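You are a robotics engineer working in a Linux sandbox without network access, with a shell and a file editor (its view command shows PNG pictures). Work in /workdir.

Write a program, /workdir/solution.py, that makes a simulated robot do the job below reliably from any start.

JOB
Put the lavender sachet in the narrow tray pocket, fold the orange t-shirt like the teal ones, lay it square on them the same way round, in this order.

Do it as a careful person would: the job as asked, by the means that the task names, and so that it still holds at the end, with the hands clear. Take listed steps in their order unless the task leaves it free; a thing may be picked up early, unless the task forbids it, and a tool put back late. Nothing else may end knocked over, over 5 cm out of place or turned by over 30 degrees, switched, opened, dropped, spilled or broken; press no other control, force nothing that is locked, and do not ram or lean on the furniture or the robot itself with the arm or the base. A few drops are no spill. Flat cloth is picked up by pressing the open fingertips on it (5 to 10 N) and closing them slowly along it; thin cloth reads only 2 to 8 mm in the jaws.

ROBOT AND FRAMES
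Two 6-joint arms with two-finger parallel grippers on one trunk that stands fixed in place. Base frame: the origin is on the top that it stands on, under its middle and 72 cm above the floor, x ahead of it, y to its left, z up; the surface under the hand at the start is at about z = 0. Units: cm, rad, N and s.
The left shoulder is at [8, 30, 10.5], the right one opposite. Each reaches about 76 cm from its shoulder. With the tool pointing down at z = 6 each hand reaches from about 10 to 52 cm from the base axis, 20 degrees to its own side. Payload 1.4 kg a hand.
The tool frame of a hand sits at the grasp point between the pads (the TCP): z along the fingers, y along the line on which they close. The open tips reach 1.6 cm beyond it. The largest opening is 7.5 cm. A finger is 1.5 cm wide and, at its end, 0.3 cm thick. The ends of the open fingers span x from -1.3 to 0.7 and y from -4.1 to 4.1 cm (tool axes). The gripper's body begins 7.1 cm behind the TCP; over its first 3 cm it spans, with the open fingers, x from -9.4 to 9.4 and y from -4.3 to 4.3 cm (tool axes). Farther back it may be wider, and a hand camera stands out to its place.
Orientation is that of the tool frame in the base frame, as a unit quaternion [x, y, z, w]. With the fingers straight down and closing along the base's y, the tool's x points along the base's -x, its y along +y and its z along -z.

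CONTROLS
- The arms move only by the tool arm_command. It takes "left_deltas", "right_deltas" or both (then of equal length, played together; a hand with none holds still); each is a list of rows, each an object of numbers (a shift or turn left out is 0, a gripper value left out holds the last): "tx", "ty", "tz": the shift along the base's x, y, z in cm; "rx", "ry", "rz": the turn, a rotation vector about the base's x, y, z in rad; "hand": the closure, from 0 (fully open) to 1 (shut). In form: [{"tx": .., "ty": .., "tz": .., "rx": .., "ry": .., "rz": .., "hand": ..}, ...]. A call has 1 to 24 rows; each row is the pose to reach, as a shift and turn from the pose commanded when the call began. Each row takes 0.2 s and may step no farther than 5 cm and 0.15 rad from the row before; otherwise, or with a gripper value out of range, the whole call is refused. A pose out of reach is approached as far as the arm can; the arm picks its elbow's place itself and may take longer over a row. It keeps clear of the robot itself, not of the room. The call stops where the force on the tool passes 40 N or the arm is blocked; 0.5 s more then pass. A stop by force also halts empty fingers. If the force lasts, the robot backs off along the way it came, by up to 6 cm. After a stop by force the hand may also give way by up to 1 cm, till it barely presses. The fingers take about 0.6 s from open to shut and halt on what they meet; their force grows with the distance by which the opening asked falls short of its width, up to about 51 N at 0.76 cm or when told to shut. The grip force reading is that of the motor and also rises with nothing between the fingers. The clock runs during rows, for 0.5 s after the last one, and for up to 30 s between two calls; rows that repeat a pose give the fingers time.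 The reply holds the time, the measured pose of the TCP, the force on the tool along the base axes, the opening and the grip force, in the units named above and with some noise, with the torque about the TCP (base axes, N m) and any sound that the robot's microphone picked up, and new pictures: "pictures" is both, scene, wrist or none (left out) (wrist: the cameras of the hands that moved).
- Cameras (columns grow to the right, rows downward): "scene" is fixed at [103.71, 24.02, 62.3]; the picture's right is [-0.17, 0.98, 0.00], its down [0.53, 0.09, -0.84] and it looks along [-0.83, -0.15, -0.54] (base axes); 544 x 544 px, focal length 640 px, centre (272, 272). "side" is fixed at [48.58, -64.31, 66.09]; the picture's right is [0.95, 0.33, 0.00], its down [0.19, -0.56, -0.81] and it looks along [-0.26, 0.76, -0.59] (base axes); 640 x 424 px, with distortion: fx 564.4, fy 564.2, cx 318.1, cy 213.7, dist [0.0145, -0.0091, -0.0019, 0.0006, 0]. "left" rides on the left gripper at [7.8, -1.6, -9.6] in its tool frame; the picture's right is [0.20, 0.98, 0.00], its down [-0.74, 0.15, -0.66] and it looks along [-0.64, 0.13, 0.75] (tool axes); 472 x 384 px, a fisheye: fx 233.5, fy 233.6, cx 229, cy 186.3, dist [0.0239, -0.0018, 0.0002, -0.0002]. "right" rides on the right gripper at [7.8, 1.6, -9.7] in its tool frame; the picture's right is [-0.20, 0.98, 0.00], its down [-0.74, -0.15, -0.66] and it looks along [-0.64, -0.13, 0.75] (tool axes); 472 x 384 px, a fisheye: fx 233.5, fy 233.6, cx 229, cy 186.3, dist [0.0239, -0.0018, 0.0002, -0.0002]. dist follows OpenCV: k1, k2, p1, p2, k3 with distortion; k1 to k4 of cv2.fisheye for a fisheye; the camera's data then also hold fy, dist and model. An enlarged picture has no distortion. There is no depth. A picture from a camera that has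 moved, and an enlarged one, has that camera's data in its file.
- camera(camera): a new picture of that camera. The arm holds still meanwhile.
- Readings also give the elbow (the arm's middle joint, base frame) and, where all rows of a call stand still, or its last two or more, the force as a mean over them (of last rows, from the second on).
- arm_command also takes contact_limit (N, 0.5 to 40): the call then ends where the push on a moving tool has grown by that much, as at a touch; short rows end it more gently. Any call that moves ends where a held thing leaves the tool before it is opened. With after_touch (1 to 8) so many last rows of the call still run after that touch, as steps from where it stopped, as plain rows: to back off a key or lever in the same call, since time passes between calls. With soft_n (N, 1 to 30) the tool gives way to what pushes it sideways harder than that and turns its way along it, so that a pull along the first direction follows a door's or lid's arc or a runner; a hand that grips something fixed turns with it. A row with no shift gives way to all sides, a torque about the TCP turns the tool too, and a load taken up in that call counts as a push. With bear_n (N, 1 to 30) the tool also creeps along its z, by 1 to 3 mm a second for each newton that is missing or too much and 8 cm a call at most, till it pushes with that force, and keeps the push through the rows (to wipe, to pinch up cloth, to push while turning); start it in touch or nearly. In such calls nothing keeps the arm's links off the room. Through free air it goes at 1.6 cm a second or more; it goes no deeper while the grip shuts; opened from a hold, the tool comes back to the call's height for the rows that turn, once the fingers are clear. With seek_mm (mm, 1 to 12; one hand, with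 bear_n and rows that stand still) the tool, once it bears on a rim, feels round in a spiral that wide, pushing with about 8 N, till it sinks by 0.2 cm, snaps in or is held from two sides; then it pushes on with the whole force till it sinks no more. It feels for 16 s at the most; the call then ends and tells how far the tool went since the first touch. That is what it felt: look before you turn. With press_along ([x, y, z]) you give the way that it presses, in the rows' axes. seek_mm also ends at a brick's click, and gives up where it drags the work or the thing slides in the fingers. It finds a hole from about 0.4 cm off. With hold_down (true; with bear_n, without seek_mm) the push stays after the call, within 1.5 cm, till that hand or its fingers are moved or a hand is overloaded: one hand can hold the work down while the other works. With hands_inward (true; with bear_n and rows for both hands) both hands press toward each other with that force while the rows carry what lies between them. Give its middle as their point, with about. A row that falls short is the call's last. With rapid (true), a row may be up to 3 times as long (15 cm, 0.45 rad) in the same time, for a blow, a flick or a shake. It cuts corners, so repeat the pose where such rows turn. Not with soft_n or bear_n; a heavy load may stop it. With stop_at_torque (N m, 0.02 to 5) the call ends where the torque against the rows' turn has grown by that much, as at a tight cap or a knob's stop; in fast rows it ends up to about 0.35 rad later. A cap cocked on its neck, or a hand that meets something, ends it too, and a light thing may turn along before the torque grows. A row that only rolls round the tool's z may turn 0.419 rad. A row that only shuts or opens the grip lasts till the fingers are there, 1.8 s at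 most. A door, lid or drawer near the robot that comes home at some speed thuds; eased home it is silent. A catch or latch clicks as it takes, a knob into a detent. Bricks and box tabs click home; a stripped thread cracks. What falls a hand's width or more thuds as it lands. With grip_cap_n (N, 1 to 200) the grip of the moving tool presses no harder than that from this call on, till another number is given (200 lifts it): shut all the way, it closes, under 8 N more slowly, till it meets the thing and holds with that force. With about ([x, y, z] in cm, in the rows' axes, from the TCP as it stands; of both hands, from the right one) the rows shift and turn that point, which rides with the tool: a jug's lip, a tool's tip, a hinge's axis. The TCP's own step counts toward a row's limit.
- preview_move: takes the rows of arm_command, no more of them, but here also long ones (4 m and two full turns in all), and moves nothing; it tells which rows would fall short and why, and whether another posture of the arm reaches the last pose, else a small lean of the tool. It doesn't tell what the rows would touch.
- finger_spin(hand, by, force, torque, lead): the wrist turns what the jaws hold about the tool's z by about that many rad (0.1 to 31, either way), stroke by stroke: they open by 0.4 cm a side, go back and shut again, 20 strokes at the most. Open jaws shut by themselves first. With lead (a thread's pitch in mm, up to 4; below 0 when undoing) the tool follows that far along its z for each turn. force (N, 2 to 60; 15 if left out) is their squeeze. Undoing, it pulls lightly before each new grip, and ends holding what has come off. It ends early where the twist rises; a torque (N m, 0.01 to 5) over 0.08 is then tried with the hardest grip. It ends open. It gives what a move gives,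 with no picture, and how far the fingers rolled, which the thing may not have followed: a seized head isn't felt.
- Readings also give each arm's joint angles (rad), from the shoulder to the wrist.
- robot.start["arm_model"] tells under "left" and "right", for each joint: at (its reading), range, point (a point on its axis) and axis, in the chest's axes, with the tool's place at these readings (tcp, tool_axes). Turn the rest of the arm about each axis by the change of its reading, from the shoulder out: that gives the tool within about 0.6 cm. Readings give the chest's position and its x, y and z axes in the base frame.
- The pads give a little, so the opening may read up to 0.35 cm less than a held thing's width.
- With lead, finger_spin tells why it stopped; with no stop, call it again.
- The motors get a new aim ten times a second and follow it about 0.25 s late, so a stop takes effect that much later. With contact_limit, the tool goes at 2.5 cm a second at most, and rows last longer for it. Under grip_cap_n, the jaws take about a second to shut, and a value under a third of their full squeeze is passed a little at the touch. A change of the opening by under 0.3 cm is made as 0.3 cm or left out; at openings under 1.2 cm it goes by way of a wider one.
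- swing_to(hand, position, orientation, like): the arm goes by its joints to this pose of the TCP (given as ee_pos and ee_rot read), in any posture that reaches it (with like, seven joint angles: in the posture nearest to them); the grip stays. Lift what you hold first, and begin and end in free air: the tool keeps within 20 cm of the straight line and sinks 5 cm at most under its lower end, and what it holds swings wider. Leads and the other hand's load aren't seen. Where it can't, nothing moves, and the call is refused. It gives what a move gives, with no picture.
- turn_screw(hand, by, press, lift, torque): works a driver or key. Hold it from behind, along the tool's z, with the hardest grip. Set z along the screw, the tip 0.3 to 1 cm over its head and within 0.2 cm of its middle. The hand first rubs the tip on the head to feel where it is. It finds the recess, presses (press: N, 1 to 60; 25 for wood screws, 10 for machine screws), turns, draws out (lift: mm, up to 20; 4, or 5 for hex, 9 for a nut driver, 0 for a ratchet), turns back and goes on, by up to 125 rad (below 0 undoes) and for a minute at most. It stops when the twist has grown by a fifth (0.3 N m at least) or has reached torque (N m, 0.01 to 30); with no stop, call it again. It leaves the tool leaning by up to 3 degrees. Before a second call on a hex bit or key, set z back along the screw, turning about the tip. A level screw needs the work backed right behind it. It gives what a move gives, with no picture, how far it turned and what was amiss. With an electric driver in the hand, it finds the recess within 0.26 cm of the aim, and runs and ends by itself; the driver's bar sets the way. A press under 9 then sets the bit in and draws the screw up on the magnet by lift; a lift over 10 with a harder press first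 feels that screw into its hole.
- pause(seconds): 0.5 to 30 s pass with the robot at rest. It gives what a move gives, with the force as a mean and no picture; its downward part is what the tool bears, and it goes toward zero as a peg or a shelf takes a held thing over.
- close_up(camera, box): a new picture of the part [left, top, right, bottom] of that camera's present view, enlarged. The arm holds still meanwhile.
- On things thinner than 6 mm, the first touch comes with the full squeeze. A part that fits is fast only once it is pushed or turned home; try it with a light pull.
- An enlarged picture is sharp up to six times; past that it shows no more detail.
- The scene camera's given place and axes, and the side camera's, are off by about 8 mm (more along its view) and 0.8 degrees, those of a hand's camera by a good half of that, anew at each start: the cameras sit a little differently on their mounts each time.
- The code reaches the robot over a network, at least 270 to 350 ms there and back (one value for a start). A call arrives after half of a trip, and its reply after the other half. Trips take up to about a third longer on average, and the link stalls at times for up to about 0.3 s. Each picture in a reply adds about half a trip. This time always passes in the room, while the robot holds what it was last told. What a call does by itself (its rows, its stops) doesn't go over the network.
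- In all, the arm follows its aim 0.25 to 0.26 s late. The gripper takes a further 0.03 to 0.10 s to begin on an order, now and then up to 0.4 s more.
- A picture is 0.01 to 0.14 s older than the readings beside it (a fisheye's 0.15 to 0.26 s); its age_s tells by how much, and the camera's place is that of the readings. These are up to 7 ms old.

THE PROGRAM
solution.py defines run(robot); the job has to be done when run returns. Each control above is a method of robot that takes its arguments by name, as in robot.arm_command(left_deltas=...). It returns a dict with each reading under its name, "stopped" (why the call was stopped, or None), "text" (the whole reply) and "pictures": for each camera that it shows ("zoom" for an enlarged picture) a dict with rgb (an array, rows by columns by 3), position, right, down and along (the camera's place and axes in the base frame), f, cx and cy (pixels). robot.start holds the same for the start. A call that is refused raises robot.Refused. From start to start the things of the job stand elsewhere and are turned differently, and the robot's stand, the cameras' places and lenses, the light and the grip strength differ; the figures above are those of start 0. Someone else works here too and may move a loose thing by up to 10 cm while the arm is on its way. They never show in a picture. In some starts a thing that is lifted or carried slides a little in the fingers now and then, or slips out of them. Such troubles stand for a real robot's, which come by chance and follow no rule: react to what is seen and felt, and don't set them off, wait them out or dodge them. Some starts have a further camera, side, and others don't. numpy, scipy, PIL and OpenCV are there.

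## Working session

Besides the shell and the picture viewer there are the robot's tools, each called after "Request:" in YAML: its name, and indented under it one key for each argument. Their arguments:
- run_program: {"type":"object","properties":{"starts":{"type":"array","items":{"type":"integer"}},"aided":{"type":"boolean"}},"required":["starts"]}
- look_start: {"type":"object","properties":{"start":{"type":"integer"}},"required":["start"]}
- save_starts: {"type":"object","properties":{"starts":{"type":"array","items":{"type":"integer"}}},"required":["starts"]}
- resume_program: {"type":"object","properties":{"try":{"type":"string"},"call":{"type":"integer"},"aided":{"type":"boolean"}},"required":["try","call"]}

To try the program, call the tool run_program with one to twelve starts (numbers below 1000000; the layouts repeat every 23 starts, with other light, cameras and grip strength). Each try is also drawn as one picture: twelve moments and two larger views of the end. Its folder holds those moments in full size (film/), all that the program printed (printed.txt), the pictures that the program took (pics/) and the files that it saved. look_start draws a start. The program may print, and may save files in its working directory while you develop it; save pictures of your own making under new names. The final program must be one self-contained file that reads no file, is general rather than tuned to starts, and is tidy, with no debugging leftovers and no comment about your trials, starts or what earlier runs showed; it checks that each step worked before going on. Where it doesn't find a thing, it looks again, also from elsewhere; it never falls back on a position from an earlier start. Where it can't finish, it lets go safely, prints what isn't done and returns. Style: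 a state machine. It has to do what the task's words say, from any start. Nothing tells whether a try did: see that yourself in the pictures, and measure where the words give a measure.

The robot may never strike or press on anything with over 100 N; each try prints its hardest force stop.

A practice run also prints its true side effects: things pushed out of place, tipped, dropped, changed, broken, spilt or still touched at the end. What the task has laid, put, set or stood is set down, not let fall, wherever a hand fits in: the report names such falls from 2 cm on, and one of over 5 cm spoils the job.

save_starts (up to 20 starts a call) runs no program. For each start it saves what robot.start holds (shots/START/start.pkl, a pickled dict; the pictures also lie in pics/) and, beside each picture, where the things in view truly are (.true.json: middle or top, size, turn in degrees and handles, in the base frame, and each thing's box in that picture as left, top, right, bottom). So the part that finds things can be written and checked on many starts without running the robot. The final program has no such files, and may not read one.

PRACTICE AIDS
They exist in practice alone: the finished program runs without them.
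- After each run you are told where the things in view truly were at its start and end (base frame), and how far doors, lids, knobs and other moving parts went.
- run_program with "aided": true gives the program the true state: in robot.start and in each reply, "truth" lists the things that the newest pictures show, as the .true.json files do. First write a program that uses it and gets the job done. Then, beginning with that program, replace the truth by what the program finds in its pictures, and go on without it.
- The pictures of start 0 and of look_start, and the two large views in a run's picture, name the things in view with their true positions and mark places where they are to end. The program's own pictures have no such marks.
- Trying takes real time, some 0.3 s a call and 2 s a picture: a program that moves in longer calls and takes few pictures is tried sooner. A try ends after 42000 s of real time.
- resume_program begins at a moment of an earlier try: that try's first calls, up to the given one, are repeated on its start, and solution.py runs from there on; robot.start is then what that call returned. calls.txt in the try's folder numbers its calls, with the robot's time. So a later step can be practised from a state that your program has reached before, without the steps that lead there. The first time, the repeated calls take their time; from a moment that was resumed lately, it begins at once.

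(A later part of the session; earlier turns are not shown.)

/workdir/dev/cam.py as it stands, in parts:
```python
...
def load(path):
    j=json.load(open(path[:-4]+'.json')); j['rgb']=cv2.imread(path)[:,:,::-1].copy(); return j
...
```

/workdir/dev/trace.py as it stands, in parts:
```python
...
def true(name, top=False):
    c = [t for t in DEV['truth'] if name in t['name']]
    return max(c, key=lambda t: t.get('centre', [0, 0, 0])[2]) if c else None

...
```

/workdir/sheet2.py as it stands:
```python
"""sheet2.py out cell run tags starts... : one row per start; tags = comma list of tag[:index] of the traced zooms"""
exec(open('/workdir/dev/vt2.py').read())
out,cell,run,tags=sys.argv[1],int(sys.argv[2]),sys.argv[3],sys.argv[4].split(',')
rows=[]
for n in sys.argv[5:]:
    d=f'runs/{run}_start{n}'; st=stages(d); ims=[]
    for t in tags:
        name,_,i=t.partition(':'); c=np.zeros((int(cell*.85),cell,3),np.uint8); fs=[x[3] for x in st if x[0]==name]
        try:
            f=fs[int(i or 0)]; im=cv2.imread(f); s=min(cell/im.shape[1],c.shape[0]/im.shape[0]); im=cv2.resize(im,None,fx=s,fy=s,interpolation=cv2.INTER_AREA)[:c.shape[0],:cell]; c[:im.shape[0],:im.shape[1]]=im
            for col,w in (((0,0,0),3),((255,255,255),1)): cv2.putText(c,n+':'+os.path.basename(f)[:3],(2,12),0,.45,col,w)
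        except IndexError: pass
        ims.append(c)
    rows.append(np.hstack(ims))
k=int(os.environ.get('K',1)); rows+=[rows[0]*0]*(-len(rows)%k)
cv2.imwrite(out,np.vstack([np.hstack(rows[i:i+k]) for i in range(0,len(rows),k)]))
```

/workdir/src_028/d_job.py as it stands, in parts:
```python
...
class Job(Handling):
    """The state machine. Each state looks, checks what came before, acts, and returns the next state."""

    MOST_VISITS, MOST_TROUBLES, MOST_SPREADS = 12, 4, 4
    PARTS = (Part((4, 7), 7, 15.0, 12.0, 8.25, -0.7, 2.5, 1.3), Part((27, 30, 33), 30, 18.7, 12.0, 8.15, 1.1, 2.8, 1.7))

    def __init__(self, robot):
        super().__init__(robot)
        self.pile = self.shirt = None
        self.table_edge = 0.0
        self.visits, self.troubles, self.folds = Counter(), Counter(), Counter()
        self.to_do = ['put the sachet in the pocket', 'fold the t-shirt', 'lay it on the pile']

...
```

```bash
cd /workdir && cat pk2.py; for r in 023 025 027; do echo == $r; for d in runs/${r}_start*; do n=${d##*start}; grep -h VARIANT $d/log.txt | head -1 | cut -c1-60 | tr '\n' ' '; python pk2.py $r $n 2>/dev/null | sed -e 's/| seen.*| end/| end/' ; done; done; cat dev/trace.py
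```

```text
"""pk2.py run starts: compact transfer analysis"""
exec(open('/workdir/dev/vt2.py').read())
R=lambda v:np.round(np.array(v,float),1).tolist()
def geo(f,s):
    q=np.array(s['corners']+s['own_corners'][:2]+[s['neck']]); c=np.c_[f.s(q[:,:2]),f.t(q[:,:2]),q[:,2]]; b=c[:4]; o=np.argsort(b[:,0]); nr,fr=b[o[:2]],b[o[2:]]; nr,fr=nr[np.argsort(-nr[:,1])],fr[np.argsort(-fr[:,1])]
    return dict(far=fr[:,0].mean(),neck=c[6,0],nt=c[6,1],ft=fr[:,1].mean(),yaw=math.degrees(math.atan2(fr[1,0]-fr[0,0],fr[0,1]-fr[1,1])),ax=math.degrees(angle(fr.mean(0)-c[6])),w=fr[0,1]-fr[1,1],wn=nr[0,1]-nr[1,1],hem=c[4:6,0].mean(),top=s['top_z'],nr=nr,fr=fr)
if __name__=='__main__':
  run=sys.argv[1]
  for n in map(int,sys.argv[2:]):
    d=f'runs/{run}_start{n}'; L=open(d+'/log.txt').read().splitlines(); E=json.loads([l for l in L if l.startswith('END')][-1][4:])
    i=[k for k,l in enumerate(L) if l.startswith('STATE stack')]
    if not i: continue
    i=i[-1]; fr=eval(L[i].split('frame')[1]); S=Frame(fr[:2],heading(math.radians(fr[2])))
    t=max((t for t in E if 'teal' in t['name']),key=lambda t:t['centre'][2]); P=Frame(t['centre'][:2],heading(math.radians(t['yaw']-90)))
    st=stages(d); a=geo(S,[x for x in st if x[0]=='check_fold'][-1][1]); e=[x for x in st if x[0]=='end']
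    if not e: continue
    b=geo(P,e[0][1]); ex=eval([l for l in L[i:] if 'extents' in l][0].split('extents')[1])
    W=[l for l in L[i:] if l.startswith('[') and 'l cmd' in l and 'r cmd' in l and re.search(r'w[01]\.\d+ r',l)][:5]
    H=lambda l,f,k='at':np.array([[f.s(np.array(eval(p))[:2]),f.t(np.array(eval(p))[:2]),eval(p)[2]] for p in re.findall(k+r'(\[.*?\])',l)])
    h0,h1,c1=H(W[0],S),H(W[-1],P),H(W[-1],P,'cmd'); hy=lambda h:math.degrees(math.atan2(h[1,0]-h[0,0],h[0,1]-h[1,1]))
    F=[eval(l.split('FOLD')[1].split('expected')[0]) for l in L[i:] if 'FOLD' in l]
    pe=re.search(r's (\S+)',[l for l in L if 'PILE err' in l][-1])[1]
    print(f"{n:3d} table neck{a['neck']:5.1f} far{a['far']:5.1f} hem{a['hem']:4.1f} n2f{a['far']-a['neck']:5.1f} w{a['w']:5.1f}/{a['wn']:4.1f} top{a['top']} yaw{a['yaw']:3.0f} ax{a['ax']:3.0f} | seen{ex[0]:5.1f}{ex[1]:5.1f} pile{pe:>5} hands {h0[:,0].mean():.1f}>{h1[:,0].mean():.1f}(cmd{c1[:,0].mean():.1f}) t{h1[:,1].mean():.1f} yaw{hy(h0):.0f}>{hy(h1):.0f} FOLD{[f and round(f[1]) for f in F]} | end neck{b['neck']:5.1f} far{b['far']:5.1f} n2f{b['far']-b['neck']:5.1f} ctr{(b['far']+b['neck']-.2)/2:5.1f} t{b['nt']:5.1f}{b['ft']:5.1f} w{b['w']:5.1f}/{b['wn']:4.1f} yaw{b['yaw']:3.0f} ax{b['ax']:3.0f} top{b['top']}")
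== 023
VARIANT mode 2 arc 7.5 hold 7  10 table neck -1.5 far 18.4 hem 0.1 n2f 19.9 w 17.7/16.6 top3.7 yaw  1 ax -3 | end neck -8.7 far 10.6 n2f 19.3 ctr  0.8 t -0.5 -0.5 w 17.7/17.0 yaw  0 ax  0 top8.7
VARIANT mode 2 arc 7.5 hold 7 111 table neck -0.8 far 18.8 hem-0.1 n2f 19.6 w 18.4/17.4 top4.3 yaw -1 ax -1 | end neck -9.4 far  9.7 n2f 19.1 ctr  0.0 t  0.2  0.3 w 18.6/16.3 yaw  1 ax  0 top9.5
VARIANT mode 1 arc 7.5 hold 11 114 table neck -0.7 far 17.3 hem 0.6 n2f 17.9 w 20.1/17.7 top4.1 yaw -3 ax  1 | end neck -7.4 far  9.5 n2f 17.0 ctr  0.9 t  1.0  1.0 w 19.7/18.8 yaw  0 ax  0 top9.7
VARIANT mode 2 arc 10.5 hold 11 127 table neck -2.8 far 17.5 hem 1.4 n2f 20.3 w 18.7/15.8 top4.1 yaw  0 ax  3 | end neck -8.5 far 10.4 n2f 18.9 ctr  0.9 t  0.8 -0.1 w 18.8/14.7 yaw -3 ax -3 top9.7
VARIANT mode 0 arc 10.5 hold 11 VARIANT mode 0 arc 10.5 hold 11  15 table neck -1.3 far 19.2 hem 1.9 n2f 20.5 w 20.0/19.9 top3.6 yaw  0 ax -2 | end neck -9.7 far  9.9 n2f 19.6 ctr  0.0 t  2.1  1.2 w 19.9/17.9 yaw -0 ax -2 top9.3
VARIANT mode 1 arc 10.5 hold 7  19 table neck -2.6 far 18.7 hem 1.9 n2f 21.3 w 19.0/15.0 top4.0 yaw  3 ax  3 | end neck -8.6 far 12.4 n2f 21.0 ctr  1.8 t  0.7  1.0 w 18.9/14.7 yaw  7 ax  1 top10.2
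VARIANT mode 1 arc 7.5 hold 11 VARIANT mode 2 arc 10.5 hold 11 VARIANT mode 1 arc 10.5 hold 7   3 table neck -2.8 far 18.1 hem 1.3 n2f 20.9 w 21.3/19.7 top3.7 yaw  1 ax  3 | end neck -8.7 far 10.2 n2f 19.0 ctr  0.6 t -0.4  0.3 w 21.1/17.1 yaw  3 ax  2 top9.5
VARIANT mode 0 arc 7.5 hold 7   6 table neck -2.0 far 18.3 hem 1.3 n2f 20.3 w 18.4/17.2 top4.5 yaw -0 ax  1 | end neck -8.3 far 11.2 n2f 19.5 ctr  1.4 t  1.0  0.3 w 18.7/13.9 yaw -2 ax -2 top9.2
VARIANT mode 0 arc 7.5 hold 7   7 table neck -2.8 far 17.2 hem 0.8 n2f 20.0 w 17.7/17.7 top4.0 yaw  2 ax  5 | end neck -7.5 far 11.9 n2f 19.4 ctr  2.1 t -0.9  0.8 w 17.7/17.5 yaw  2 ax  5 top9.2
== 025
VARIANT mirror 0.55 arc 11.5 VARIANT mirror 0.55 arc 11.5 VARIANT mirror -0.1 arc 11.5 127 table neck -5.0 far 16.9 hem 1.2 n2f 21.8 w 19.8/15.6 top4.0 yaw  2 ax  1 | end neck -9.4 far 10.4 n2f 19.8 ctr  0.4 t -0.5  1.0 w 19.7/15.6 yaw  5 ax  4 top9.6
VARIANT mirror 0.55 arc 16.0 VARIANT mirror 0.55 arc 16.0  15 table neck -2.9 far 18.4 hem 4.8 n2f 21.2 w 19.8/19.1 top3.8 yaw  0 ax -1 | end neck -9.7 far 10.0 n2f 19.7 ctr  0.0 t  0.0  1.6 w 19.3/16.5 yaw  7 ax  5 top10.1
VARIANT mirror -0.1 arc 16.0  18 table neck -5.6 far 15.9 hem 3.4 n2f 21.5 w 18.4/15.4 top4.6 yaw -4 ax  2 | end neck-10.8 far 10.0 n2f 20.9 ctr -0.5 t -1.1 -0.4 w 17.6/17.6 yaw -1 ax  2 top9.2
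VARIANT mirror -0.1 arc 16.0  19 table neck -4.1 far 17.9 hem 4.4 n2f 22.0 w 19.7/16.6 top4.7 yaw  3 ax  7 | end neck -6.5 far 10.5 n2f 17.1 ctr  1.9 t -0.6  1.1 w 19.4/17.1 yaw  6 ax  6 top9.2
VARIANT mirror -0.1 arc 11.5   2 table neck -6.6 far 17.1 hem 3.5 n2f 23.7 w 19.6/16.3 top3.7 yaw -2 ax -6 | end neck -6.5 far  9.3 n2f 15.8 ctr  1.3 t  0.7 -0.9 w 19.4/15.7 yaw -4 ax -6 top10.0
VARIANT mirror -0.1 arc 16.0  21 table neck  0.4 far 14.2 hem 5.3 n2f 13.8 w 20.8/17.5 top6.2 yaw -3 ax  1 | end neck -0.6 far  9.7 n2f 10.3 ctr  4.5 t -0.5  0.4 w 19.2/19.2 yaw  0 ax  5 top10.6
VARIANT mirror 0.55 arc 16.0   3 table neck -2.8 far 17.8 hem 2.6 n2f 20.6 w 19.7/16.8 top4.8 yaw -0 ax  2 | end neck -9.6 far 10.1 n2f 19.6 ctr  0.2 t -0.4  0.2 w 19.4/17.8 yaw -0 ax  2 top9.2
VARIANT mirror 0.55 arc 11.5   7 table neck -4.0 far 17.8 hem 4.2 n2f 21.8 w 19.3/17.3 top4.8 yaw -2 ax  1 | end neck -9.8 far 11.3 n2f 21.1 ctr  0.7 t -0.8 -0.2 w 19.4/18.8 yaw -0 ax  2 top9.1
VARIANT mirror -0.1 arc 11.5   9 table neck -4.5 far 16.7 hem 2.0 n2f 21.2 w 18.6/13.2 top4.2 yaw -3 ax  3 | end neck-10.2 far  9.9 n2f 20.1 ctr -0.2 t -0.8 -0.2 w 18.7/14.9 yaw -3 ax  2 top8.9
== 027
VARIANT pitch 0.6 steep 0   0 table neck -3.2 far 17.6 hem 1.7 n2f 20.8 w 18.9/15.0 top4.2 yaw -1 ax  2 | end neck-10.3 far 10.5 n2f 20.8 ctr  0.0 t  0.6  0.8 w 19.3/17.6 yaw -1 ax  1 top9.1
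VARIANT pitch 0.6 steep 1  10 table neck -2.4 far 18.9 hem 3.0 n2f 21.3 w 19.2/17.3 top4.0 yaw -2 ax -3 | end neck-11.4 far  9.7 n2f 21.1 ctr -0.9 t  1.5  0.2 w 18.8/18.0 yaw  2 ax -3 top9.2
VARIANT pitch 0.6 steep 0 114 table neck -3.0 far 18.1 hem 2.0 n2f 21.1 w 19.5/16.3 top4.1 yaw  4 ax  0 | end neck -9.9 far 10.5 n2f 20.4 ctr  0.2 t  0.5  0.2 w 19.3/17.1 yaw  3 ax -1 top9.0
VARIANT pitch 0.35 steep 0 127 table neck -2.6 far 18.4 hem 2.5 n2f 21.1 w 19.8/16.7 top4.3 yaw  1 ax -1 | end neck -9.8 far 10.3 n2f 20.1 ctr  0.1 t  0.9  0.8 w 19.8/17.8 yaw -3 ax -0 top8.7
VARIANT pitch 0.35 steep 0  13 table neck -3.5 far 18.3 hem 2.0 n2f 21.8 w 17.8/15.5 top4.2 yaw  0 ax -1 | end neck -9.6 far 11.2 n2f 20.8 ctr  0.7 t -0.1 -0.7 w 17.6/16.8 yaw -2 ax -2 top9.3
VARIANT pitch 0.35 steep 1  15 table neck -2.5 far 17.6 hem 0.9 n2f 20.2 w 20.5/15.2 top5.5 yaw  1 ax  3 | end neck-10.2 far  8.4 n2f 18.6 ctr -1.0 t  0.1 -0.2 w 20.2/16.6 yaw -3 ax -1 top10.0
VARIANT pitch 0.6 steep 0  16 table neck -3.0 far 17.9 hem 1.9 n2f 20.9 w 18.6/16.2 top4.1 yaw  2 ax  3 | end neck-10.1 far  9.8 n2f 19.9 ctr -0.2 t -1.0 -0.1 w 18.4/15.6 yaw  5 ax  3 top9.8
VARIANT pitch 0.6 steep 1 VARIANT pitch 0.6 steep 1   2 table neck -2.3 far 18.0 hem 2.7 n2f 20.3 w 20.0/16.3 top4.3 yaw -5 ax -3 | end neck-11.2 far  8.2 n2f 19.4 ctr -1.6 t  1.6 -0.1 w 20.3/17.6 yaw -5 ax -5 top9.2
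VARIANT pitch 0.35 steep 0  21 table neck -7.1 far 15.2 hem 0.5 n2f 22.3 w 19.8/15.9 top5.3 yaw  2 ax  1 | end neck -2.8 far 11.2 n2f 14.0 ctr  4.1 t  0.1  1.0 w 16.0/17.6 yaw  3 ax  4 top9.8
VARIANT pitch 0.35 steep 1   5 table neck -3.0 far 17.3 hem 1.3 n2f 20.3 w 17.4/16.7 top6.0 yaw  5 ax 12 | end neck -9.6 far 10.2 n2f 19.8 ctr  0.2 t -2.1  1.0 w 18.5/16.3 yaw  7 ax  9 top10.1
VARIANT pitch 0.35 steep 1   7 table neck -1.9 far 18.7 hem 2.7 n2f 20.6 w 15.5/16.5 top5.4 yaw  3 ax  1 | end neck -9.4 far 11.4 n2f 20.8 ctr  0.9 t -5.2 -3.8 w 16.0/18.2 yaw  2 ax  4 top9.6


# ================= dev trace (not part of the final program)
import json, os, time, traceback
_log = None
def log(*a):
    global _log
    if _log is None: _log = open('log.txt', 'w')
    print(*a, file=_log, flush=True)
def start_no(): return int(os.getcwd().split('start')[-1].split('_')[0])
r1 = lambda v: np.round(np.asarray(v, float), 1).tolist()
class Stop(Exception): pass
LIMIT = 260
DEV = {'truth': [], 'calls': 0}
def true(name, top=False):
    c = [t for t in DEV['truth'] if name in t['name']]
    return max(c, key=lambda t: t.get('centre', [0, 0, 0])[2]) if c else None

_send = Arms.send
def send(self, rows, options):
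    t = time.time(); n = max(map(len, rows.values()))
    g = gap(*(spheres(h, *(tuple(np.array([r[k] for r in rows[h]]) for k in (0, 1)) if h in rows else self.aim[h])) for h in HANDS)).min()
    try: _send(self, rows, options)
    except Trouble as e:
        log('  FAULT', e, '|', self.reading['text'][:300].replace('\n', ' ')); raise
    finally:
        r = self.reading
        if r.get('truth'): DEV['truth'] = r['truth']
        log(f"[{r['time_s']:.1f} real {time.time() - t:.0f}] n{n} gap{g:.1f}", *(f"{h[0]} cmd{r1(rows[h][-1][0])} at{r1(self.pose(h)[0])} Fz{r[h + '_force'][2]} w{self.width(h)}" for h in rows), '/'.join(r.get('pictures') or ()) if options.get('pictures') else '')
    if r['time_s'] > LIMIT: raise Stop
Arms.send = send

class Counted:
    def __init__(self, robot): self._r = robot; self.start = robot.start; self.Refused = robot.Refused
    def _call(self, name, k):
        DEV['calls'] += 1; r = getattr(self._r, name)(**k)
        if r.get('truth'): DEV['truth'] = r['truth']
        if r.get('pictures'):
            log('  PIC', DEV['calls'], DEV.get('tag') or DEV.get('state'), k.get('camera', '-'), *r['pictures'])
            if name == 'close_up' and k['camera'] not in HANDS and true('orange'): log('TRUTH', DEV.get('tag') or DEV.get('state'), DEV['job'].arms.reading['time_s'], DEV['calls'], json.dumps(true('orange')))
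        return r
    def arm_command(self, **k): return self._call('arm_command', k)
    def close_up(self, **k): return self._call('close_up', k)
    def pause(self, **k): return self._call('pause', k)
    def camera(self, **k): return self._call('camera', k)

def film(job, tag, points, camera='side'):
    pics = job.arms.robot.start['pictures']; camera = camera if camera in pics else 'scene'
    p = dict(pics[camera]); p['position'] = np.array(p['position']); u = project(p, np.array(points, float)); size = np.array(p['rgb'].shape[1::-1])
    DEV['tag'] = tag; job.arms.robot.close_up(camera=camera, box=[int(v) for v in (*np.clip(u.min(0), 0, size - 61), *np.clip(u.max(0), 60, size - 1))]); DEV['tag'] = None

_close = Handling.look_closely
def look_closely(self, hand, grip, z=0.2, farther=0.0):
    seen = grip.point; o = _close(self, hand, grip, z, farther); s = true('orange'); R = self.arms.aim[hand][1]; err = ''
    if grip.corner and s:
        oc = np.array(s['own_corners'])[:, :2]; i = norm(oc - grip.point).argmin(); err = f'corner{i} scene_err {r1(seen - oc[i])} wrist_err {r1(grip.point - oc[i])}'
    log('  GRIP', hand, r1(grip.point), 'moved', r1(grip.point - seen), err, 'yaw', round(math.degrees(angle(-R[:, 0]))), 'z', np.round(R[:, 2], 2).tolist()); return o
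Handling.look_closely = look_closely

_pile = Job.set_pile
def set_pile(self, pile):
    _pile(self, pile); t = true('teal'); po = true('pocket')
    if t and po:
        f = Frame(t['centre'][:2], heading(math.radians(t['yaw'] - 90))); c = pile.point(-PILE[0] / 2)
        log('  PILE err s', r1(f.s(c)), 't', r1(f.t(c)), 'yaw', r1(math.degrees(wrap(angle(pile.along) - angle(f.along)))), 'pocket', r1(f.s(self.pocket.origin) - f.s(np.array(po['top'][:2]))))
Job.set_pile = set_pile

_measure = Job.measure
def measure(self, outline):
    c = _measure(self, outline); s = true('orange')
    log('  MEASURE hem', r1(self.shirt.origin), 'dir', r1(math.degrees(angle(self.shirt.along))), 'flat', c, 'area', round(area(outline.cloth)),
        'neck s,t', s and r1([self.shirt.s(np.array(s['neck'][:2])), self.shirt.t(np.array(s['neck'][:2]))]))
    return c
Job.measure = measure

_half = Job.half_width
def half_width(self, outline, hand, stations):
    v = _half(self, outline, hand, stations); log('  half_width', hand, stations, v and r1(v)); return v
Job.half_width = half_width

_extents = Job.extents
def extents(frame, points):
    v = _extents(frame, points); log('  extents', r1(v)); return v
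Job.extents = staticmethod(extents)

_collar = Job.collar_points
def collar_points(self, outline, frame):
    v = _collar(self, outline, frame); log('  collar', [r1([frame.s(p), frame.t(p)]) for p in v.values()]); return v
Job.collar_points = collar_points

_pocket = Job.find_pocket
def find_pocket(self):
    _pocket(self); po = true('pocket')
    if po:
        f = Frame(po['top'][:2], heading(math.radians(po['yaw'] - 90))); log('  POCKET err s', r1(f.s(self.pocket.origin)), 'yaw', r1(math.degrees(wrap(angle(self.pocket.along) - angle(f.along)))))
Job.find_pocket = find_pocket

_fold = Job.fold_on_pile
def fold_on_pile(self, near):
    f = _fold(self, near); log('  FOLD', f and r1([self.pile.s(f.origin), math.degrees(wrap(angle(f.along) - angle(self.pile.along)))]), 'expected', r1(self.pile.s(near))); return f
Job.fold_on_pile = fold_on_pile

_hem = Job.hem_middle
def hem_middle(self, outline):
    p = _hem(self, outline); log('  HEM', r1([self.shirt.s(p), self.shirt.t(p)])); return p
Job.hem_middle = hem_middle

_table = Job.find_table
def find_table(self):
    _table(self); log('  EDGE', r1(self.table_edge))
Job.find_table = find_table

_sh = Job.shoulders
def shoulders(self, outline, collar):
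    v = _sh(self, outline, collar); log('  SHOULDERS', [r1([self.shirt.s(p), self.shirt.t(p)]) for p in v.values()]); return v
Job.shoulders = shoulders

def att(R):
    return f"yaw{round(math.degrees(angle(-R[:, 0])))} z{np.round(R[:, 2], 2).tolist()} y{np.round(R[:, 1], 2).tolist()}"

_pinch = Handling.pinch
def pinch(self, grips, **k):
    try: return _pinch(self, grips, **k)
    finally:
        if k: log('  BLIND', *(f"{h[0]} st{r1([self.shirt.s(g.point), self.shirt.t(g.point)])} off{r1(norm(np.atleast_1d(g.offset)))} rock{g.rock:.2f} {att(self.arms.aim[h][1])}" for h, g in grips.items()))
Handling.pinch = pinch

def traced(name):
    f = getattr(Job, name)
    def g(self):
        DEV['state'] = name; log('STATE', name, 'frame', self.shirt and r1([*self.shirt.origin, math.degrees(angle(self.shirt.along))]))
        try: return f(self)
        except Trouble as e: log('TROUBLE', name, e); DEV['touched'] = True; raise
    g.__name__ = name; setattr(Job, name, g)

def verdict():
    s, t, sa, po = true('orange'), true('teal'), true('sachet'), true('pocket')
    if not (s and t): return
    f = Frame(t['centre'][:2], heading(math.radians(t['yaw'] - 90))); q = np.array(s['corners'] + s['own_corners'] + [s['neck']])
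    log('END', json.dumps(DEV['truth'])); t0 = DEV['teal0']
    log('TEAL moved', r1(np.array(t['centre']) - t0['centre']), t['yaw'] - t0['yaw'])
    log('VERDICT s', r1(f.s(q[:4, :2])), 't', r1(f.t(q[:4, :2])), 'top', s['top_z'], 'neck', r1([f.s(q[8, :2]), f.t(q[8, :2]), q[8, 2]]), 'own', [r1([f.s(p[:2]), f.t(p[:2]), p[2]]) for p in q[4:8]])

def variants(job, n): pass

def run(robot):
    DEV['truth'] = robot.start.get('truth', []); DEV['teal0'] = true('teal')
    try:
        job = DEV['job'] = Job(Counted(robot)); variants(job, start_no()); log('CAMERA', job.eyes.fixed)
        for name in ('survey', 'stow_sachet', 'check_sachet', 'take_first_sleeve', 'spread_by_sleeves', 'spread_by_hem', 'check_flat', 'fold_sides', 'fold_in_half', 'check_fold', 'stack', 'check_stack', 'unfold'):
            if name in vars(Job) and getattr(Job, name).__qualname__.startswith('Job') or name in DEV.get('retrace', ()): traced(name)
        job.run()
    except Stop: log('STOP'); print('time limit')
    except Exception as e: log('CRASH', traceback.format_exc()); print('crash', str(e)[:80])
    verdict()
```

```bash
cd /workdir && python - <<'E'
import json,glob
f=sorted(glob.glob('shots/101/pics/*scene*.true.json'))[0]
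print(json.dumps(json.load(open(f)))[:2500])
E
ls runs/028_start5; grep -n "orange" runs/028_start5/log.txt | tail -3; tail -25 runs/028_start5/log.txt | cut -c1-330
```

```text
{"time_s": 0.0, "things": [{"name": "lavender sachet", "centre": [50.7, 0.3, 1.1], "size": [6.2, 4.0, 2.2], "yaw": 107.0, "tilt": 0, "foot_top_z": [0.0, 2.2], "box": [208, 419, 250, 447]}, {"name": "narrow tray pocket", "top": [47.2, 19.0, 0.6], "size": [22.4, 5.8], "yaw": 90.0}, {"name": "orange t-shirt", "centre": [28.9, -26.2, 3.2], "corners": [[20.5, -19.3, 0.2], [33.0, -37.7, 0.3], [37.2, -33.8, 0.4], [27.4, -13.6, 0.8]], "top_z": 11.1, "own_corners": [[36.6, -27.9, 0.1], [29.4, -26.7, 0.1], [26.8, -15.4, 0.1], [32.1, -35.1, 0.1]], "lies_open": 0.21, "neck": [21.4, -21.8, 0.5], "box": [61, 265, 198, 353]}, {"name": "folded teal t-shirt", "centre": [30.9, 18.8, 3.7], "size": [18.9, 22.9, 2.1], "yaw": 90.0, "tilt": 0, "foot_top_z": [2.7, 4.8], "box": [314, 320, 433, 417]}, {"name": "laundry tray", "centre": [34.0, 19.0, 1.2], "size": [24.0, 33.6, 2.4], "yaw": 90.0, "tilt": 0, "foot_top_z": [0.0, 2.4], "box": [273, 312, 455, 484]}, {"name": "folded teal t-shirt", "centre": [30.6, 19.2, 1.6], "size": [18.9, 22.9, 2.1], "yaw": 89.0, "tilt": 0, "foot_top_z": [0.4, 2.8], "box": [314, 367, 436, 429]}]}
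calls.txt
film
film.png
log.txt
pics
printed.txt
solution.py
143:TRUTH check_fold 198.8 71 {"name": "orange t-shirt", "centre": [22.8, -8.9, 1.5], "corners": [[11.0, -0.2, 0.7], [11.4, -17.7, 0.2], [31.5, -17.7, 2.5], [30.7, 1.2, 1.8]], "top_z": 4.9, "own_corners": [[12.2, -12.3, 1.4], [13.6, -5.2, 0.5], [25.8, -7.8, 0.4], [27.0, -13.2, 1.2]], "lies_open": 0.27, "neck": [13.4, -9.7, 1.5]}
170:TRUTH end 232.3 84 {"name": "orange t-shirt", "centre": [35.5, 25.3, 6.5], "corners": [[27.4, 34.4, 5.3], [26.4, 17.0, 8.8], [43.2, 15.6, 7.0], [43.4, 35.0, 6.2]], "top_z": 9.4, "own_corners": [[25.6, 20.3, 4.9], [28.8, 30.2, 5.3], [38.7, 26.1, 5.2], [38.6, 21.3, 5.7]], "lies_open": 0.23, "neck": [25.8, 25.3, 5.5]}
175:END [{"name": "lavender sachet", "centre": [49.7, 25.6, 1.7], "size": [6.2, 4.0, 2.2], "yaw": 85.0, "tilt": 0, "foot_top_z": [0.6, 2.8]}, {"name": "narrow tray pocket", "top": [49.7, 25.5, 0.6], "size": [22.4, 5.8], "yaw": 87.0}, {"name": "orange t-shirt", "centre": [35.5, 25.3, 6.5], "corners": [[27.4, 34.4, 5.3], [26.4, 17.0, 8.8], [43.2, 15.6, 7.0], [43.4, 35.0, 6.2]], "top_z": 9.4, "own_corners": [[25.6, 20.3, 4.9], [28.8, 30.2, 5.3], [38.7, 26.1, 5.2], [38.6, 21.3, 5.7]], "lies_open": 0.23, "neck": [25.8, 25.3, 5.5]}, {"name": "folded teal t-shirt", "centre": [33.4, 26.1, 3.7], "size": [18.9, 22.9, 2.1], "yaw": 88.0, "tilt": 0, "foot_top_z": [2.7, 4.8]}, {"name": "folded teal t-shirt", "centre": [33.2, 26.7, 1.6], "size": [18.9, 22.9, 2.1], "yaw": 87.0, "tilt": 0, "foot_top_z": [0.4, 2.8]}, {"name": "laundry tray", "centre": [36.5, 26.2, 1.2], "size": [24.0, 33.6, 2.4], "yaw": 87.0, "tilt": 0, "foot_top_z": [0.0, 2.4]}]
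  PILE err s -0.2 t 0.1 yaw 0.7 pocket -0.1
  extents [-4.4, 17.0, -10.3, 9.2]
  extents [2.2, 5.1, -9.7, 8.9]
  PIC 76 stack - right left
[211.5 real 10] n11 gap4.7 l cmd[19.2, -1.0, 5.5] at[19.4, -1.0, 5.9] Fz1.9 w7.17 r cmd[20.1, -15.2, 5.5] at[20.4, -15.3, 5.6] Fz1.0 w7.04 right/left
  GRIP left [19.0, 0.8] moved [0.0, -0.4]  yaw 4 z [0.01, -0.2, -0.98]
  GRIP right [20.3, -17.7] moved [0.0, -0.3]  yaw 4 z [-0.01, 0.2, -0.98]
[216.0 real 128] n16 gap3.9 l cmd[19.4, -4.1, -0.2] at[19.6, -4.7, 0.7] Fz5.4 w0.67 r cmd[19.9, -12.8, -0.2] at[20.1, -12.3, 0.9] Fz8.1 w0.77 
[217.9 real 78] n5 gap4.3 l cmd[23.3, -3.5, 9.1] at[23.2, -3.3, 8.5] Fz-2.8 w0.64 r cmd[24.0, -12.8, 8.9] at[23.8, -13.0, 8.6] Fz-2.5 w0.74 
[223.5 real 241] n24 gap5.0 l cmd[38.9, 30.1, 13.7] at[38.9, 30.0, 14.1] Fz2.2 w0.64 r cmd[37.9, 20.8, 14.6] at[37.8, 20.8, 14.7] Fz-6.2 w0.7 
[226.4 real 172] n10 gap5.1 l cmd[31.8, 30.8, 7.0] at[32.2, 30.6, 7.4] Fz1.3 w0.64 r cmd[30.8, 21.5, 7.9] at[31.4, 21.5, 8.1] Fz-3.0 w0.7 
[229.2 real 132] n10 gap5.8 l cmd[32.5, 37.9, 15.0] at[32.4, 37.9, 14.3] Fz-1.2 w3.04 r cmd[30.1, 14.3, 15.9] at[30.1, 14.4, 15.2] Fz-2.6 w2.98 
STATE check_stack frame [16.0, -7.9, 3.8]
[232.3 real 12] n11 gap21.4 l cmd[26.0, 18.3, 19.0] at[26.1, 18.3, 18.7] Fz-4.1 w3.04 r cmd[26.0, -33.7, 19.0] at[26.1, -33.5, 19.0] Fz4.1 w2.98 
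  PIC 83 check_stack scene scene
  FOLD [-0.2, 3.0] expected -0.5
  PIC 84 end scene zoom
TRUTH end 232.3 84 {"name": "orange t-shirt", "centre": [35.5, 25.3, 6.5], "corners": [[27.4, 34.4, 5.3], [26.4, 17.0, 8.8], [43.2, 15.6, 7.0], [43.4, 35.0, 6.2]], "top_z": 9.4, "own_corners": [[25.6, 20.3, 4.9], [28.8, 30.2, 5.3], [38.7, 26.1, 5.2], [38.6, 21.3, 5.7]], "lies_open": 0.23, "neck": [25.8, 25.3, 5.5]}
  PIC 85 check_stack - left
[236.4 real 9] n11 gap41.6 l cmd[34.6, 26.1, 15.0] at[34.5, 25.9, 15.1] Fz-3.2 w7.49 left
RESULT end s [-6.3, -6.7, 10.2, 9.7, -7.6] t [8.1, -9.3, -10.2, 9.2, -1.1] top 9.4 teal [0.0, 0.0] 0
[239.2 real 7] n9 gap41.0 l cmd[26.0, 18.3, 19.0] at[26.3, 18.2, 19.1] Fz2.5 w7.49 r cmd[26.0, -33.7, 19.0] at[26.0, -33.6, 19.0] Fz2.2 w2.98 
END [{"name": "lavender sachet", "centre": [49.7, 25.6, 1.7], "size": [6.2, 4.0, 2.2], "yaw": 85.0, "tilt": 0, "foot_top_z": [0.6, 2.8]}, {"name": "narrow tray pocket", "top": [49.7, 25.5, 0.6], "size": [22.4, 5.8], "yaw": 87.0}, {"name": "orange t-shirt", "centre": [35.5, 25.3, 6.5], "corners": [[27.4, 34.4, 5.3], [26.4, 17.0, 
TEAL moved [0.0, 0.0, 0.0] 0.0
VERDICT s [-6.3, -6.7, 10.2, 9.7] t [8.1, -9.3, -10.2, 9.2] top 9.4 neck [-7.6, -1.1, 5.5] own [[-7.6, -6.1, 4.9], [-4.7, 3.9, 5.3], [5.3, 0.2, 5.2], [5.4, -4.6, 5.7]]
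```

```bash
cd /workdir && K=2 python sheet2.py /tmp/a.png 250 028 check_flat:-1,fold_sides:-1,check_fold:0 7 2 21 114 9 19 5 0 15 16 18 1
```

```text
(no output)
```

View /tmp/a.png

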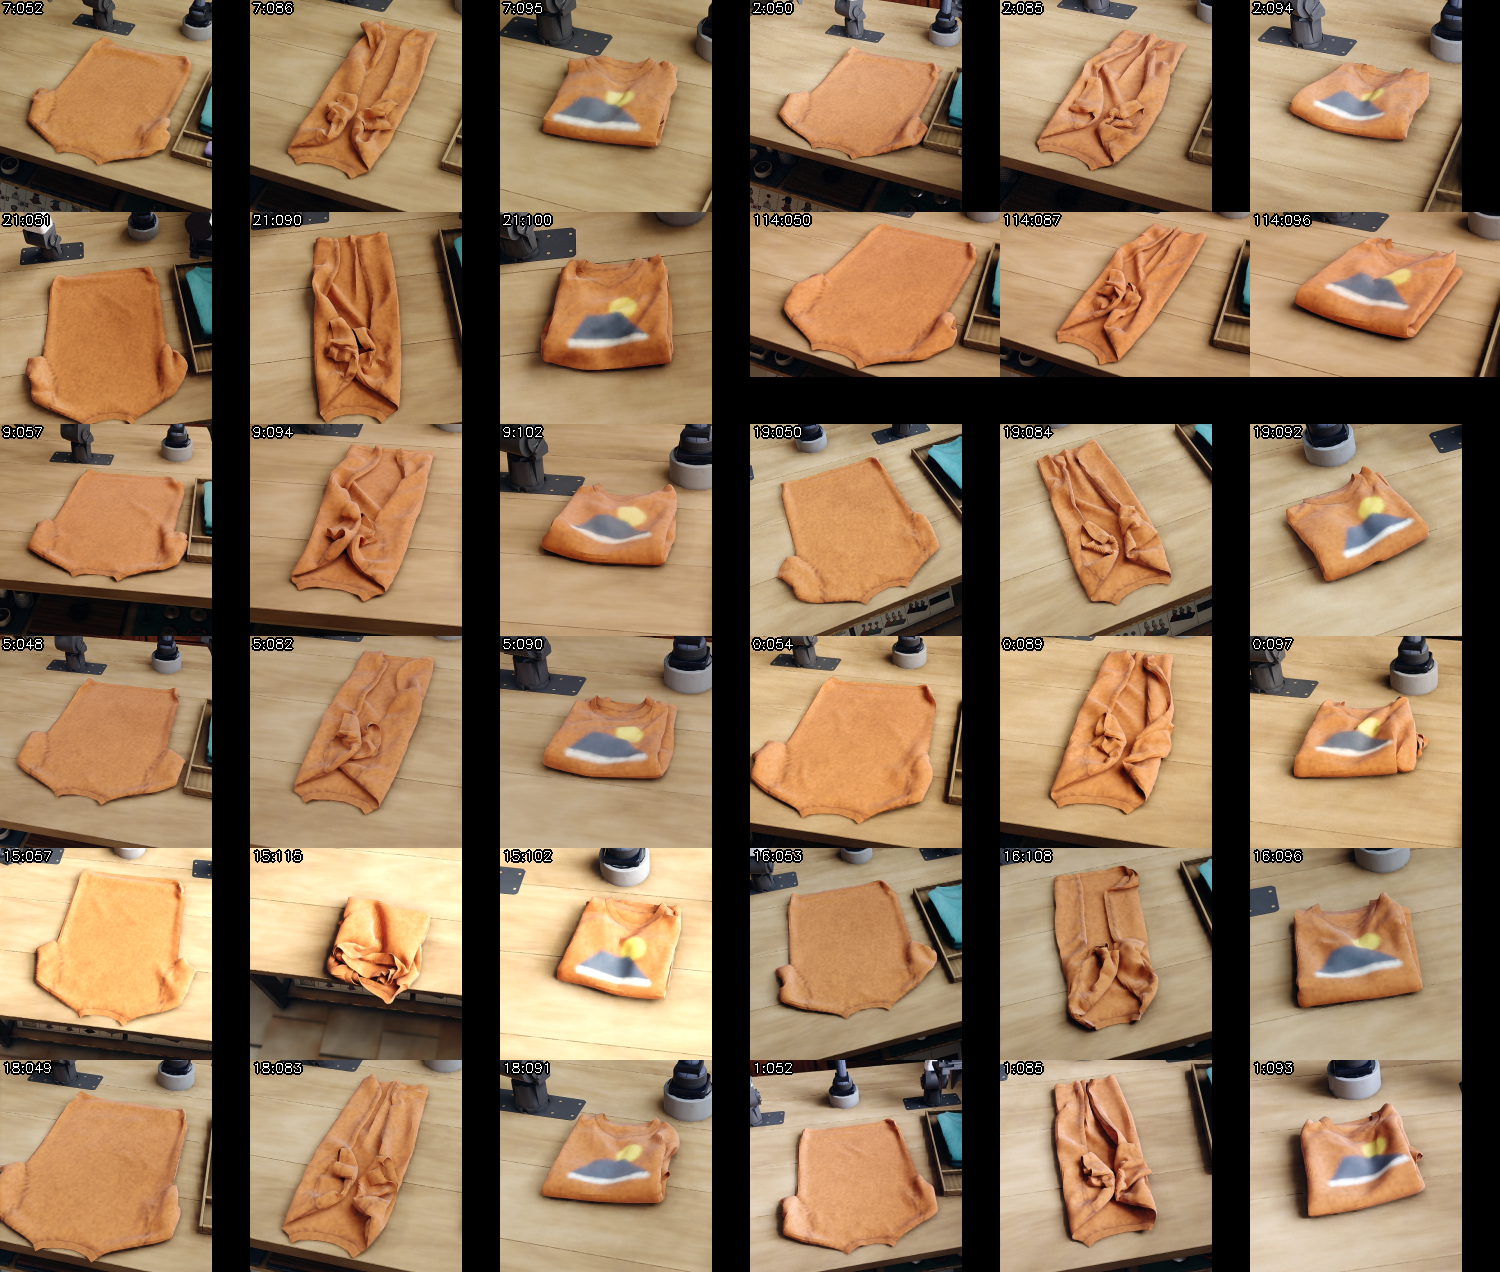

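```bash
cd /workdir && awk '/STATE fold_in_half/,/STATE check_stack/' runs/028_start9/log.txt | grep -v -e PIC -e TRUTH | cut -c1-260; for n in 0 1 7 21 114 5; do echo == $n; grep -e half_width -e "STATE fold_in_half" runs/028_start$n/log.txt | tr -d '\n' | sed -e 's/half_width//g' -e 's/(4, 7)/H/g' -e 's/(27, 30, 33)/S/g' -e 's/  */ /g'; echo; done
```

```text
STATE fold_in_half frame [11.7, -11.3, -1.5]
  HEM [0.2, 0.0]
  collar [[44.9, 4.8], [43.9, -5.4]]
  SHOULDERS [[42.6, 7.7], [42.1, -7.1]]
[181.4 real 10] n12 gap6.0 l cmd[53.9, -5.6, 4.8] at[54.0, -5.7, 6.1] Fz3.1 w4.58 r cmd[52.8, -19.4, 4.8] at[53.1, -19.7, 5.7] Fz2.4 w4.58 right/left
  GRIP left [55.9, -5.1] moved [1.2, -0.0]  yaw -53 z [0.32, -0.56, -0.76]
  GRIP right [55.8, -19.9] moved [2.1, -0.1]  yaw 57 z [0.2, 0.44, -0.88]
[185.2 real 70] n13 gap6.0 l cmd[55.1, -5.6, -0.9] at[55.1, -6.5, 0.6] Fz-0.7 w0.32 r cmd[54.9, -19.4, -0.9] at[55.3, -19.0, 0.4] Fz2.2 w0.26 
  BLIND l st[43.8, 7.7] off0.0 rock0.24 yaw-42 z[0.17, -0.66, -0.73] y[0.79, 0.53, -0.3] r st[44.2, -7.1] off0.0 rock0.24 yaw50 z[0.02, 0.54, -0.84] y[-0.82, 0.49, 0.3]
[190.2 real 140] n20 gap5.3 l cmd[10.5, -3.9, 3.0] at[10.7, -4.3, 3.6] Fz1.6 w0.32 r cmd[10.7, -18.2, 3.0] at[11.0, -17.8, 3.2] Fz1.8 w0.26 
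  LAND l [10.5, -3.9, 3.0] yaw-128 z[-0.15, -0.57, -0.81] y[0.84, -0.5, 0.2] r [10.7, -18.2, 3.0] yaw108 z[-0.5, 0.19, -0.85] y[-0.82, -0.42, 0.39]
  FAULT stopped in row 4 (right hand): the arm was blocked (arm near the robot's body); the commanded pose is now the measured one | time_s: 191.7 left_ee_pos: [10.95, -3.17, 4.7] left_ee_rot: [0.842, 0.438, -0.211, 0.233] left_force: [0.1, 0.3, 0.7] left_ft_t
[191.7 real 49] n9 gap3.3 l cmd[10.5, -3.1, 10.5] at[10.7, -4.1, 3.4] Fz0.7 w3.36 r cmd[8.7, -16.3, 10.5] at[10.5, -18.1, 3.1] Fz-0.3 w3.36 
TROUBLE fold_in_half stopped in row 4 (right hand): the arm was blocked (arm near the robot's body); the commanded pose is now the measured one
[195.8 real 62] n16 gap7.3 l cmd[26.0, 13.3, 19.0] at[25.7, 13.2, 19.0] Fz-4.3 w3.36 r cmd[26.0, -38.7, 19.0] at[25.8, -38.4, 18.9] Fz-2.7 w3.36 
STATE check_fold frame [11.9, -11.3, -1.9]
  extents [-7.9, 15.9, -10.0, 10.3]
[199.6 real 11] n10 gap12.2 l cmd[20.9, -11.4, 15.0] at[21.1, -11.3, 15.3] Fz-4.5 w7.46 left
STATE stack frame [11.9, -11.3, -0.8]
[202.2 real 5] n8 gap14.7 l cmd[26.0, 13.3, 19.0] at[26.3, 13.0, 19.0] Fz-0.3 w7.46 r cmd[26.0, -38.7, 19.0] at[25.9, -38.4, 18.9] Fz-2.7 w3.36 
  PILE err s -0.9 t 1.2 yaw 0.4 pocket -1.0
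[204.7 real 6] n6 gap42.2 l cmd[36.1, 20.8, 9.0] at[35.6, 20.5, 9.2] Fz-1.7 w7.46 left
  PILE err s -0.6 t 0.3 yaw 0.4 pocket -0.6
  extents [-7.8, 15.9, -10.2, 10.2]
  extents [2.0, 5.0, -9.8, 10.1]
[208.0 real 9] n10 gap6.4 l cmd[15.5, -3.7, 5.5] at[15.4, -3.8, 6.1] Fz1.9 w7.46 r cmd[15.2, -18.8, 5.5] at[15.5, -18.8, 5.8] Fz1.6 w7.46 right/left
  GRIP left [15.5, -2.2] moved [-0.0, -0.9]  yaw -1 z [-0.0, -0.2, -0.98]
  GRIP right [15.2, -21.2] moved [-0.0, -0.0]  yaw 2 z [-0.2, 0.2, -0.96]
[213.6 real 164] n16 gap3.5 l cmd[15.4, -7.5, -0.2] at[15.4, -8.6, 1.1] Fz4.2 w0.77 r cmd[15.3, -15.9, -0.2] at[15.0, -15.7, 0.5] Fz6.5 w0.67 
[215.4 real 97] n5 gap3.9 l cmd[19.1, -7.2, 8.6] at[19.0, -7.1, 8.0] Fz-2.3 w0.74 r cmd[19.0, -16.3, 8.2] at[18.8, -16.4, 7.9] Fz-1.9 w0.64 
[221.0 real 307] n24 gap4.7 l cmd[35.5, 23.8, 12.6] at[35.4, 23.7, 13.0] Fz2.0 w0.74 r cmd[35.3, 14.8, 13.3] at[35.4, 15.0, 13.7] Fz0.5 w0.64 
[223.7 real 145] n9 gap4.7 l cmd[29.5, 23.9, 7.0] at[29.9, 23.9, 7.4] Fz1.7 w0.7 r cmd[29.3, 14.9, 7.6] at[29.9, 15.0, 7.6] Fz0.2 w0.64 
[226.9 real 80] n11 gap5.4 l cmd[29.7, 31.5, 15.0] at[29.4, 31.5, 14.6] Fz-4.1 w2.94 r cmd[29.1, 7.3, 15.6] at[29.1, 7.5, 14.5] Fz-1.6 w2.94 
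STATE check_stack frame [11.9, -11.3, -0.8]
== 0
 left H 15.3 left H 5.7 left S 15.5 left H 6.0 left S 9.4 right H 15.3 left H 6.2 left S 9.4 right H 9.1 right S 17.1 left H 6.2 left S 9.8 right H 9.2 right S 8.5STATE fold_in_half frame [14.4, -4.2, 4.4]
== 1
 left H 15.8 left H 6.4 left S 16.0 left H 6.6 left S 8.0 right H 15.8 left H 6.7 left S 7.9 right H 8.9 right S 17.4 left H 6.7 left S 8.2 right H 8.9 right S 9.0STATE fold_in_half frame [14.7, 0.0, 2.6]
== 7
 left H 16.2 left H 8.4 left S 16.5 left H 8.7 left S 9.7 right H 15.8 left H 8.1 left S 9.5 right H 8.8 right S 17.7 left H 8.1 left S 9.6 right H 8.6 right S 8.1STATE fold_in_half frame [15.6, -11.1, 0.8]
== 21
 left H 16.4 left H 9.1 left S 18.0 left H 9.4 left S 9.0 right H 15.8 left H 9.2 left S 8.8 right H 9.8 right S 18.3 left H 9.2 left S 9.0 right H 9.6 right S 9.6STATE fold_in_half frame [15.6, -14.7, -0.7]
== 114
 left H 16.4 left H 9.2 left S 18.1 left H 9.2 left S 8.8 right H 15.4 left H 9.0 left S 8.8 right H 7.8 right S 19.2 left H 9.0 left S 8.8 right H 8.4 right S 9.3STATE fold_in_half frame [16.4, -11.6, 0.2]
== 5
 left H 15.5 left H 8.5 left S 19.0 left H 8.5 left S 8.5 right H 14.9 left H 8.2 left S 8.4 right H 8.7 right S 17.1 left H 8.3 left S 8.4 right H 8.7 right S 8.6STATE fold_in_half frame [15.2, -7.8, 0.4]
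```

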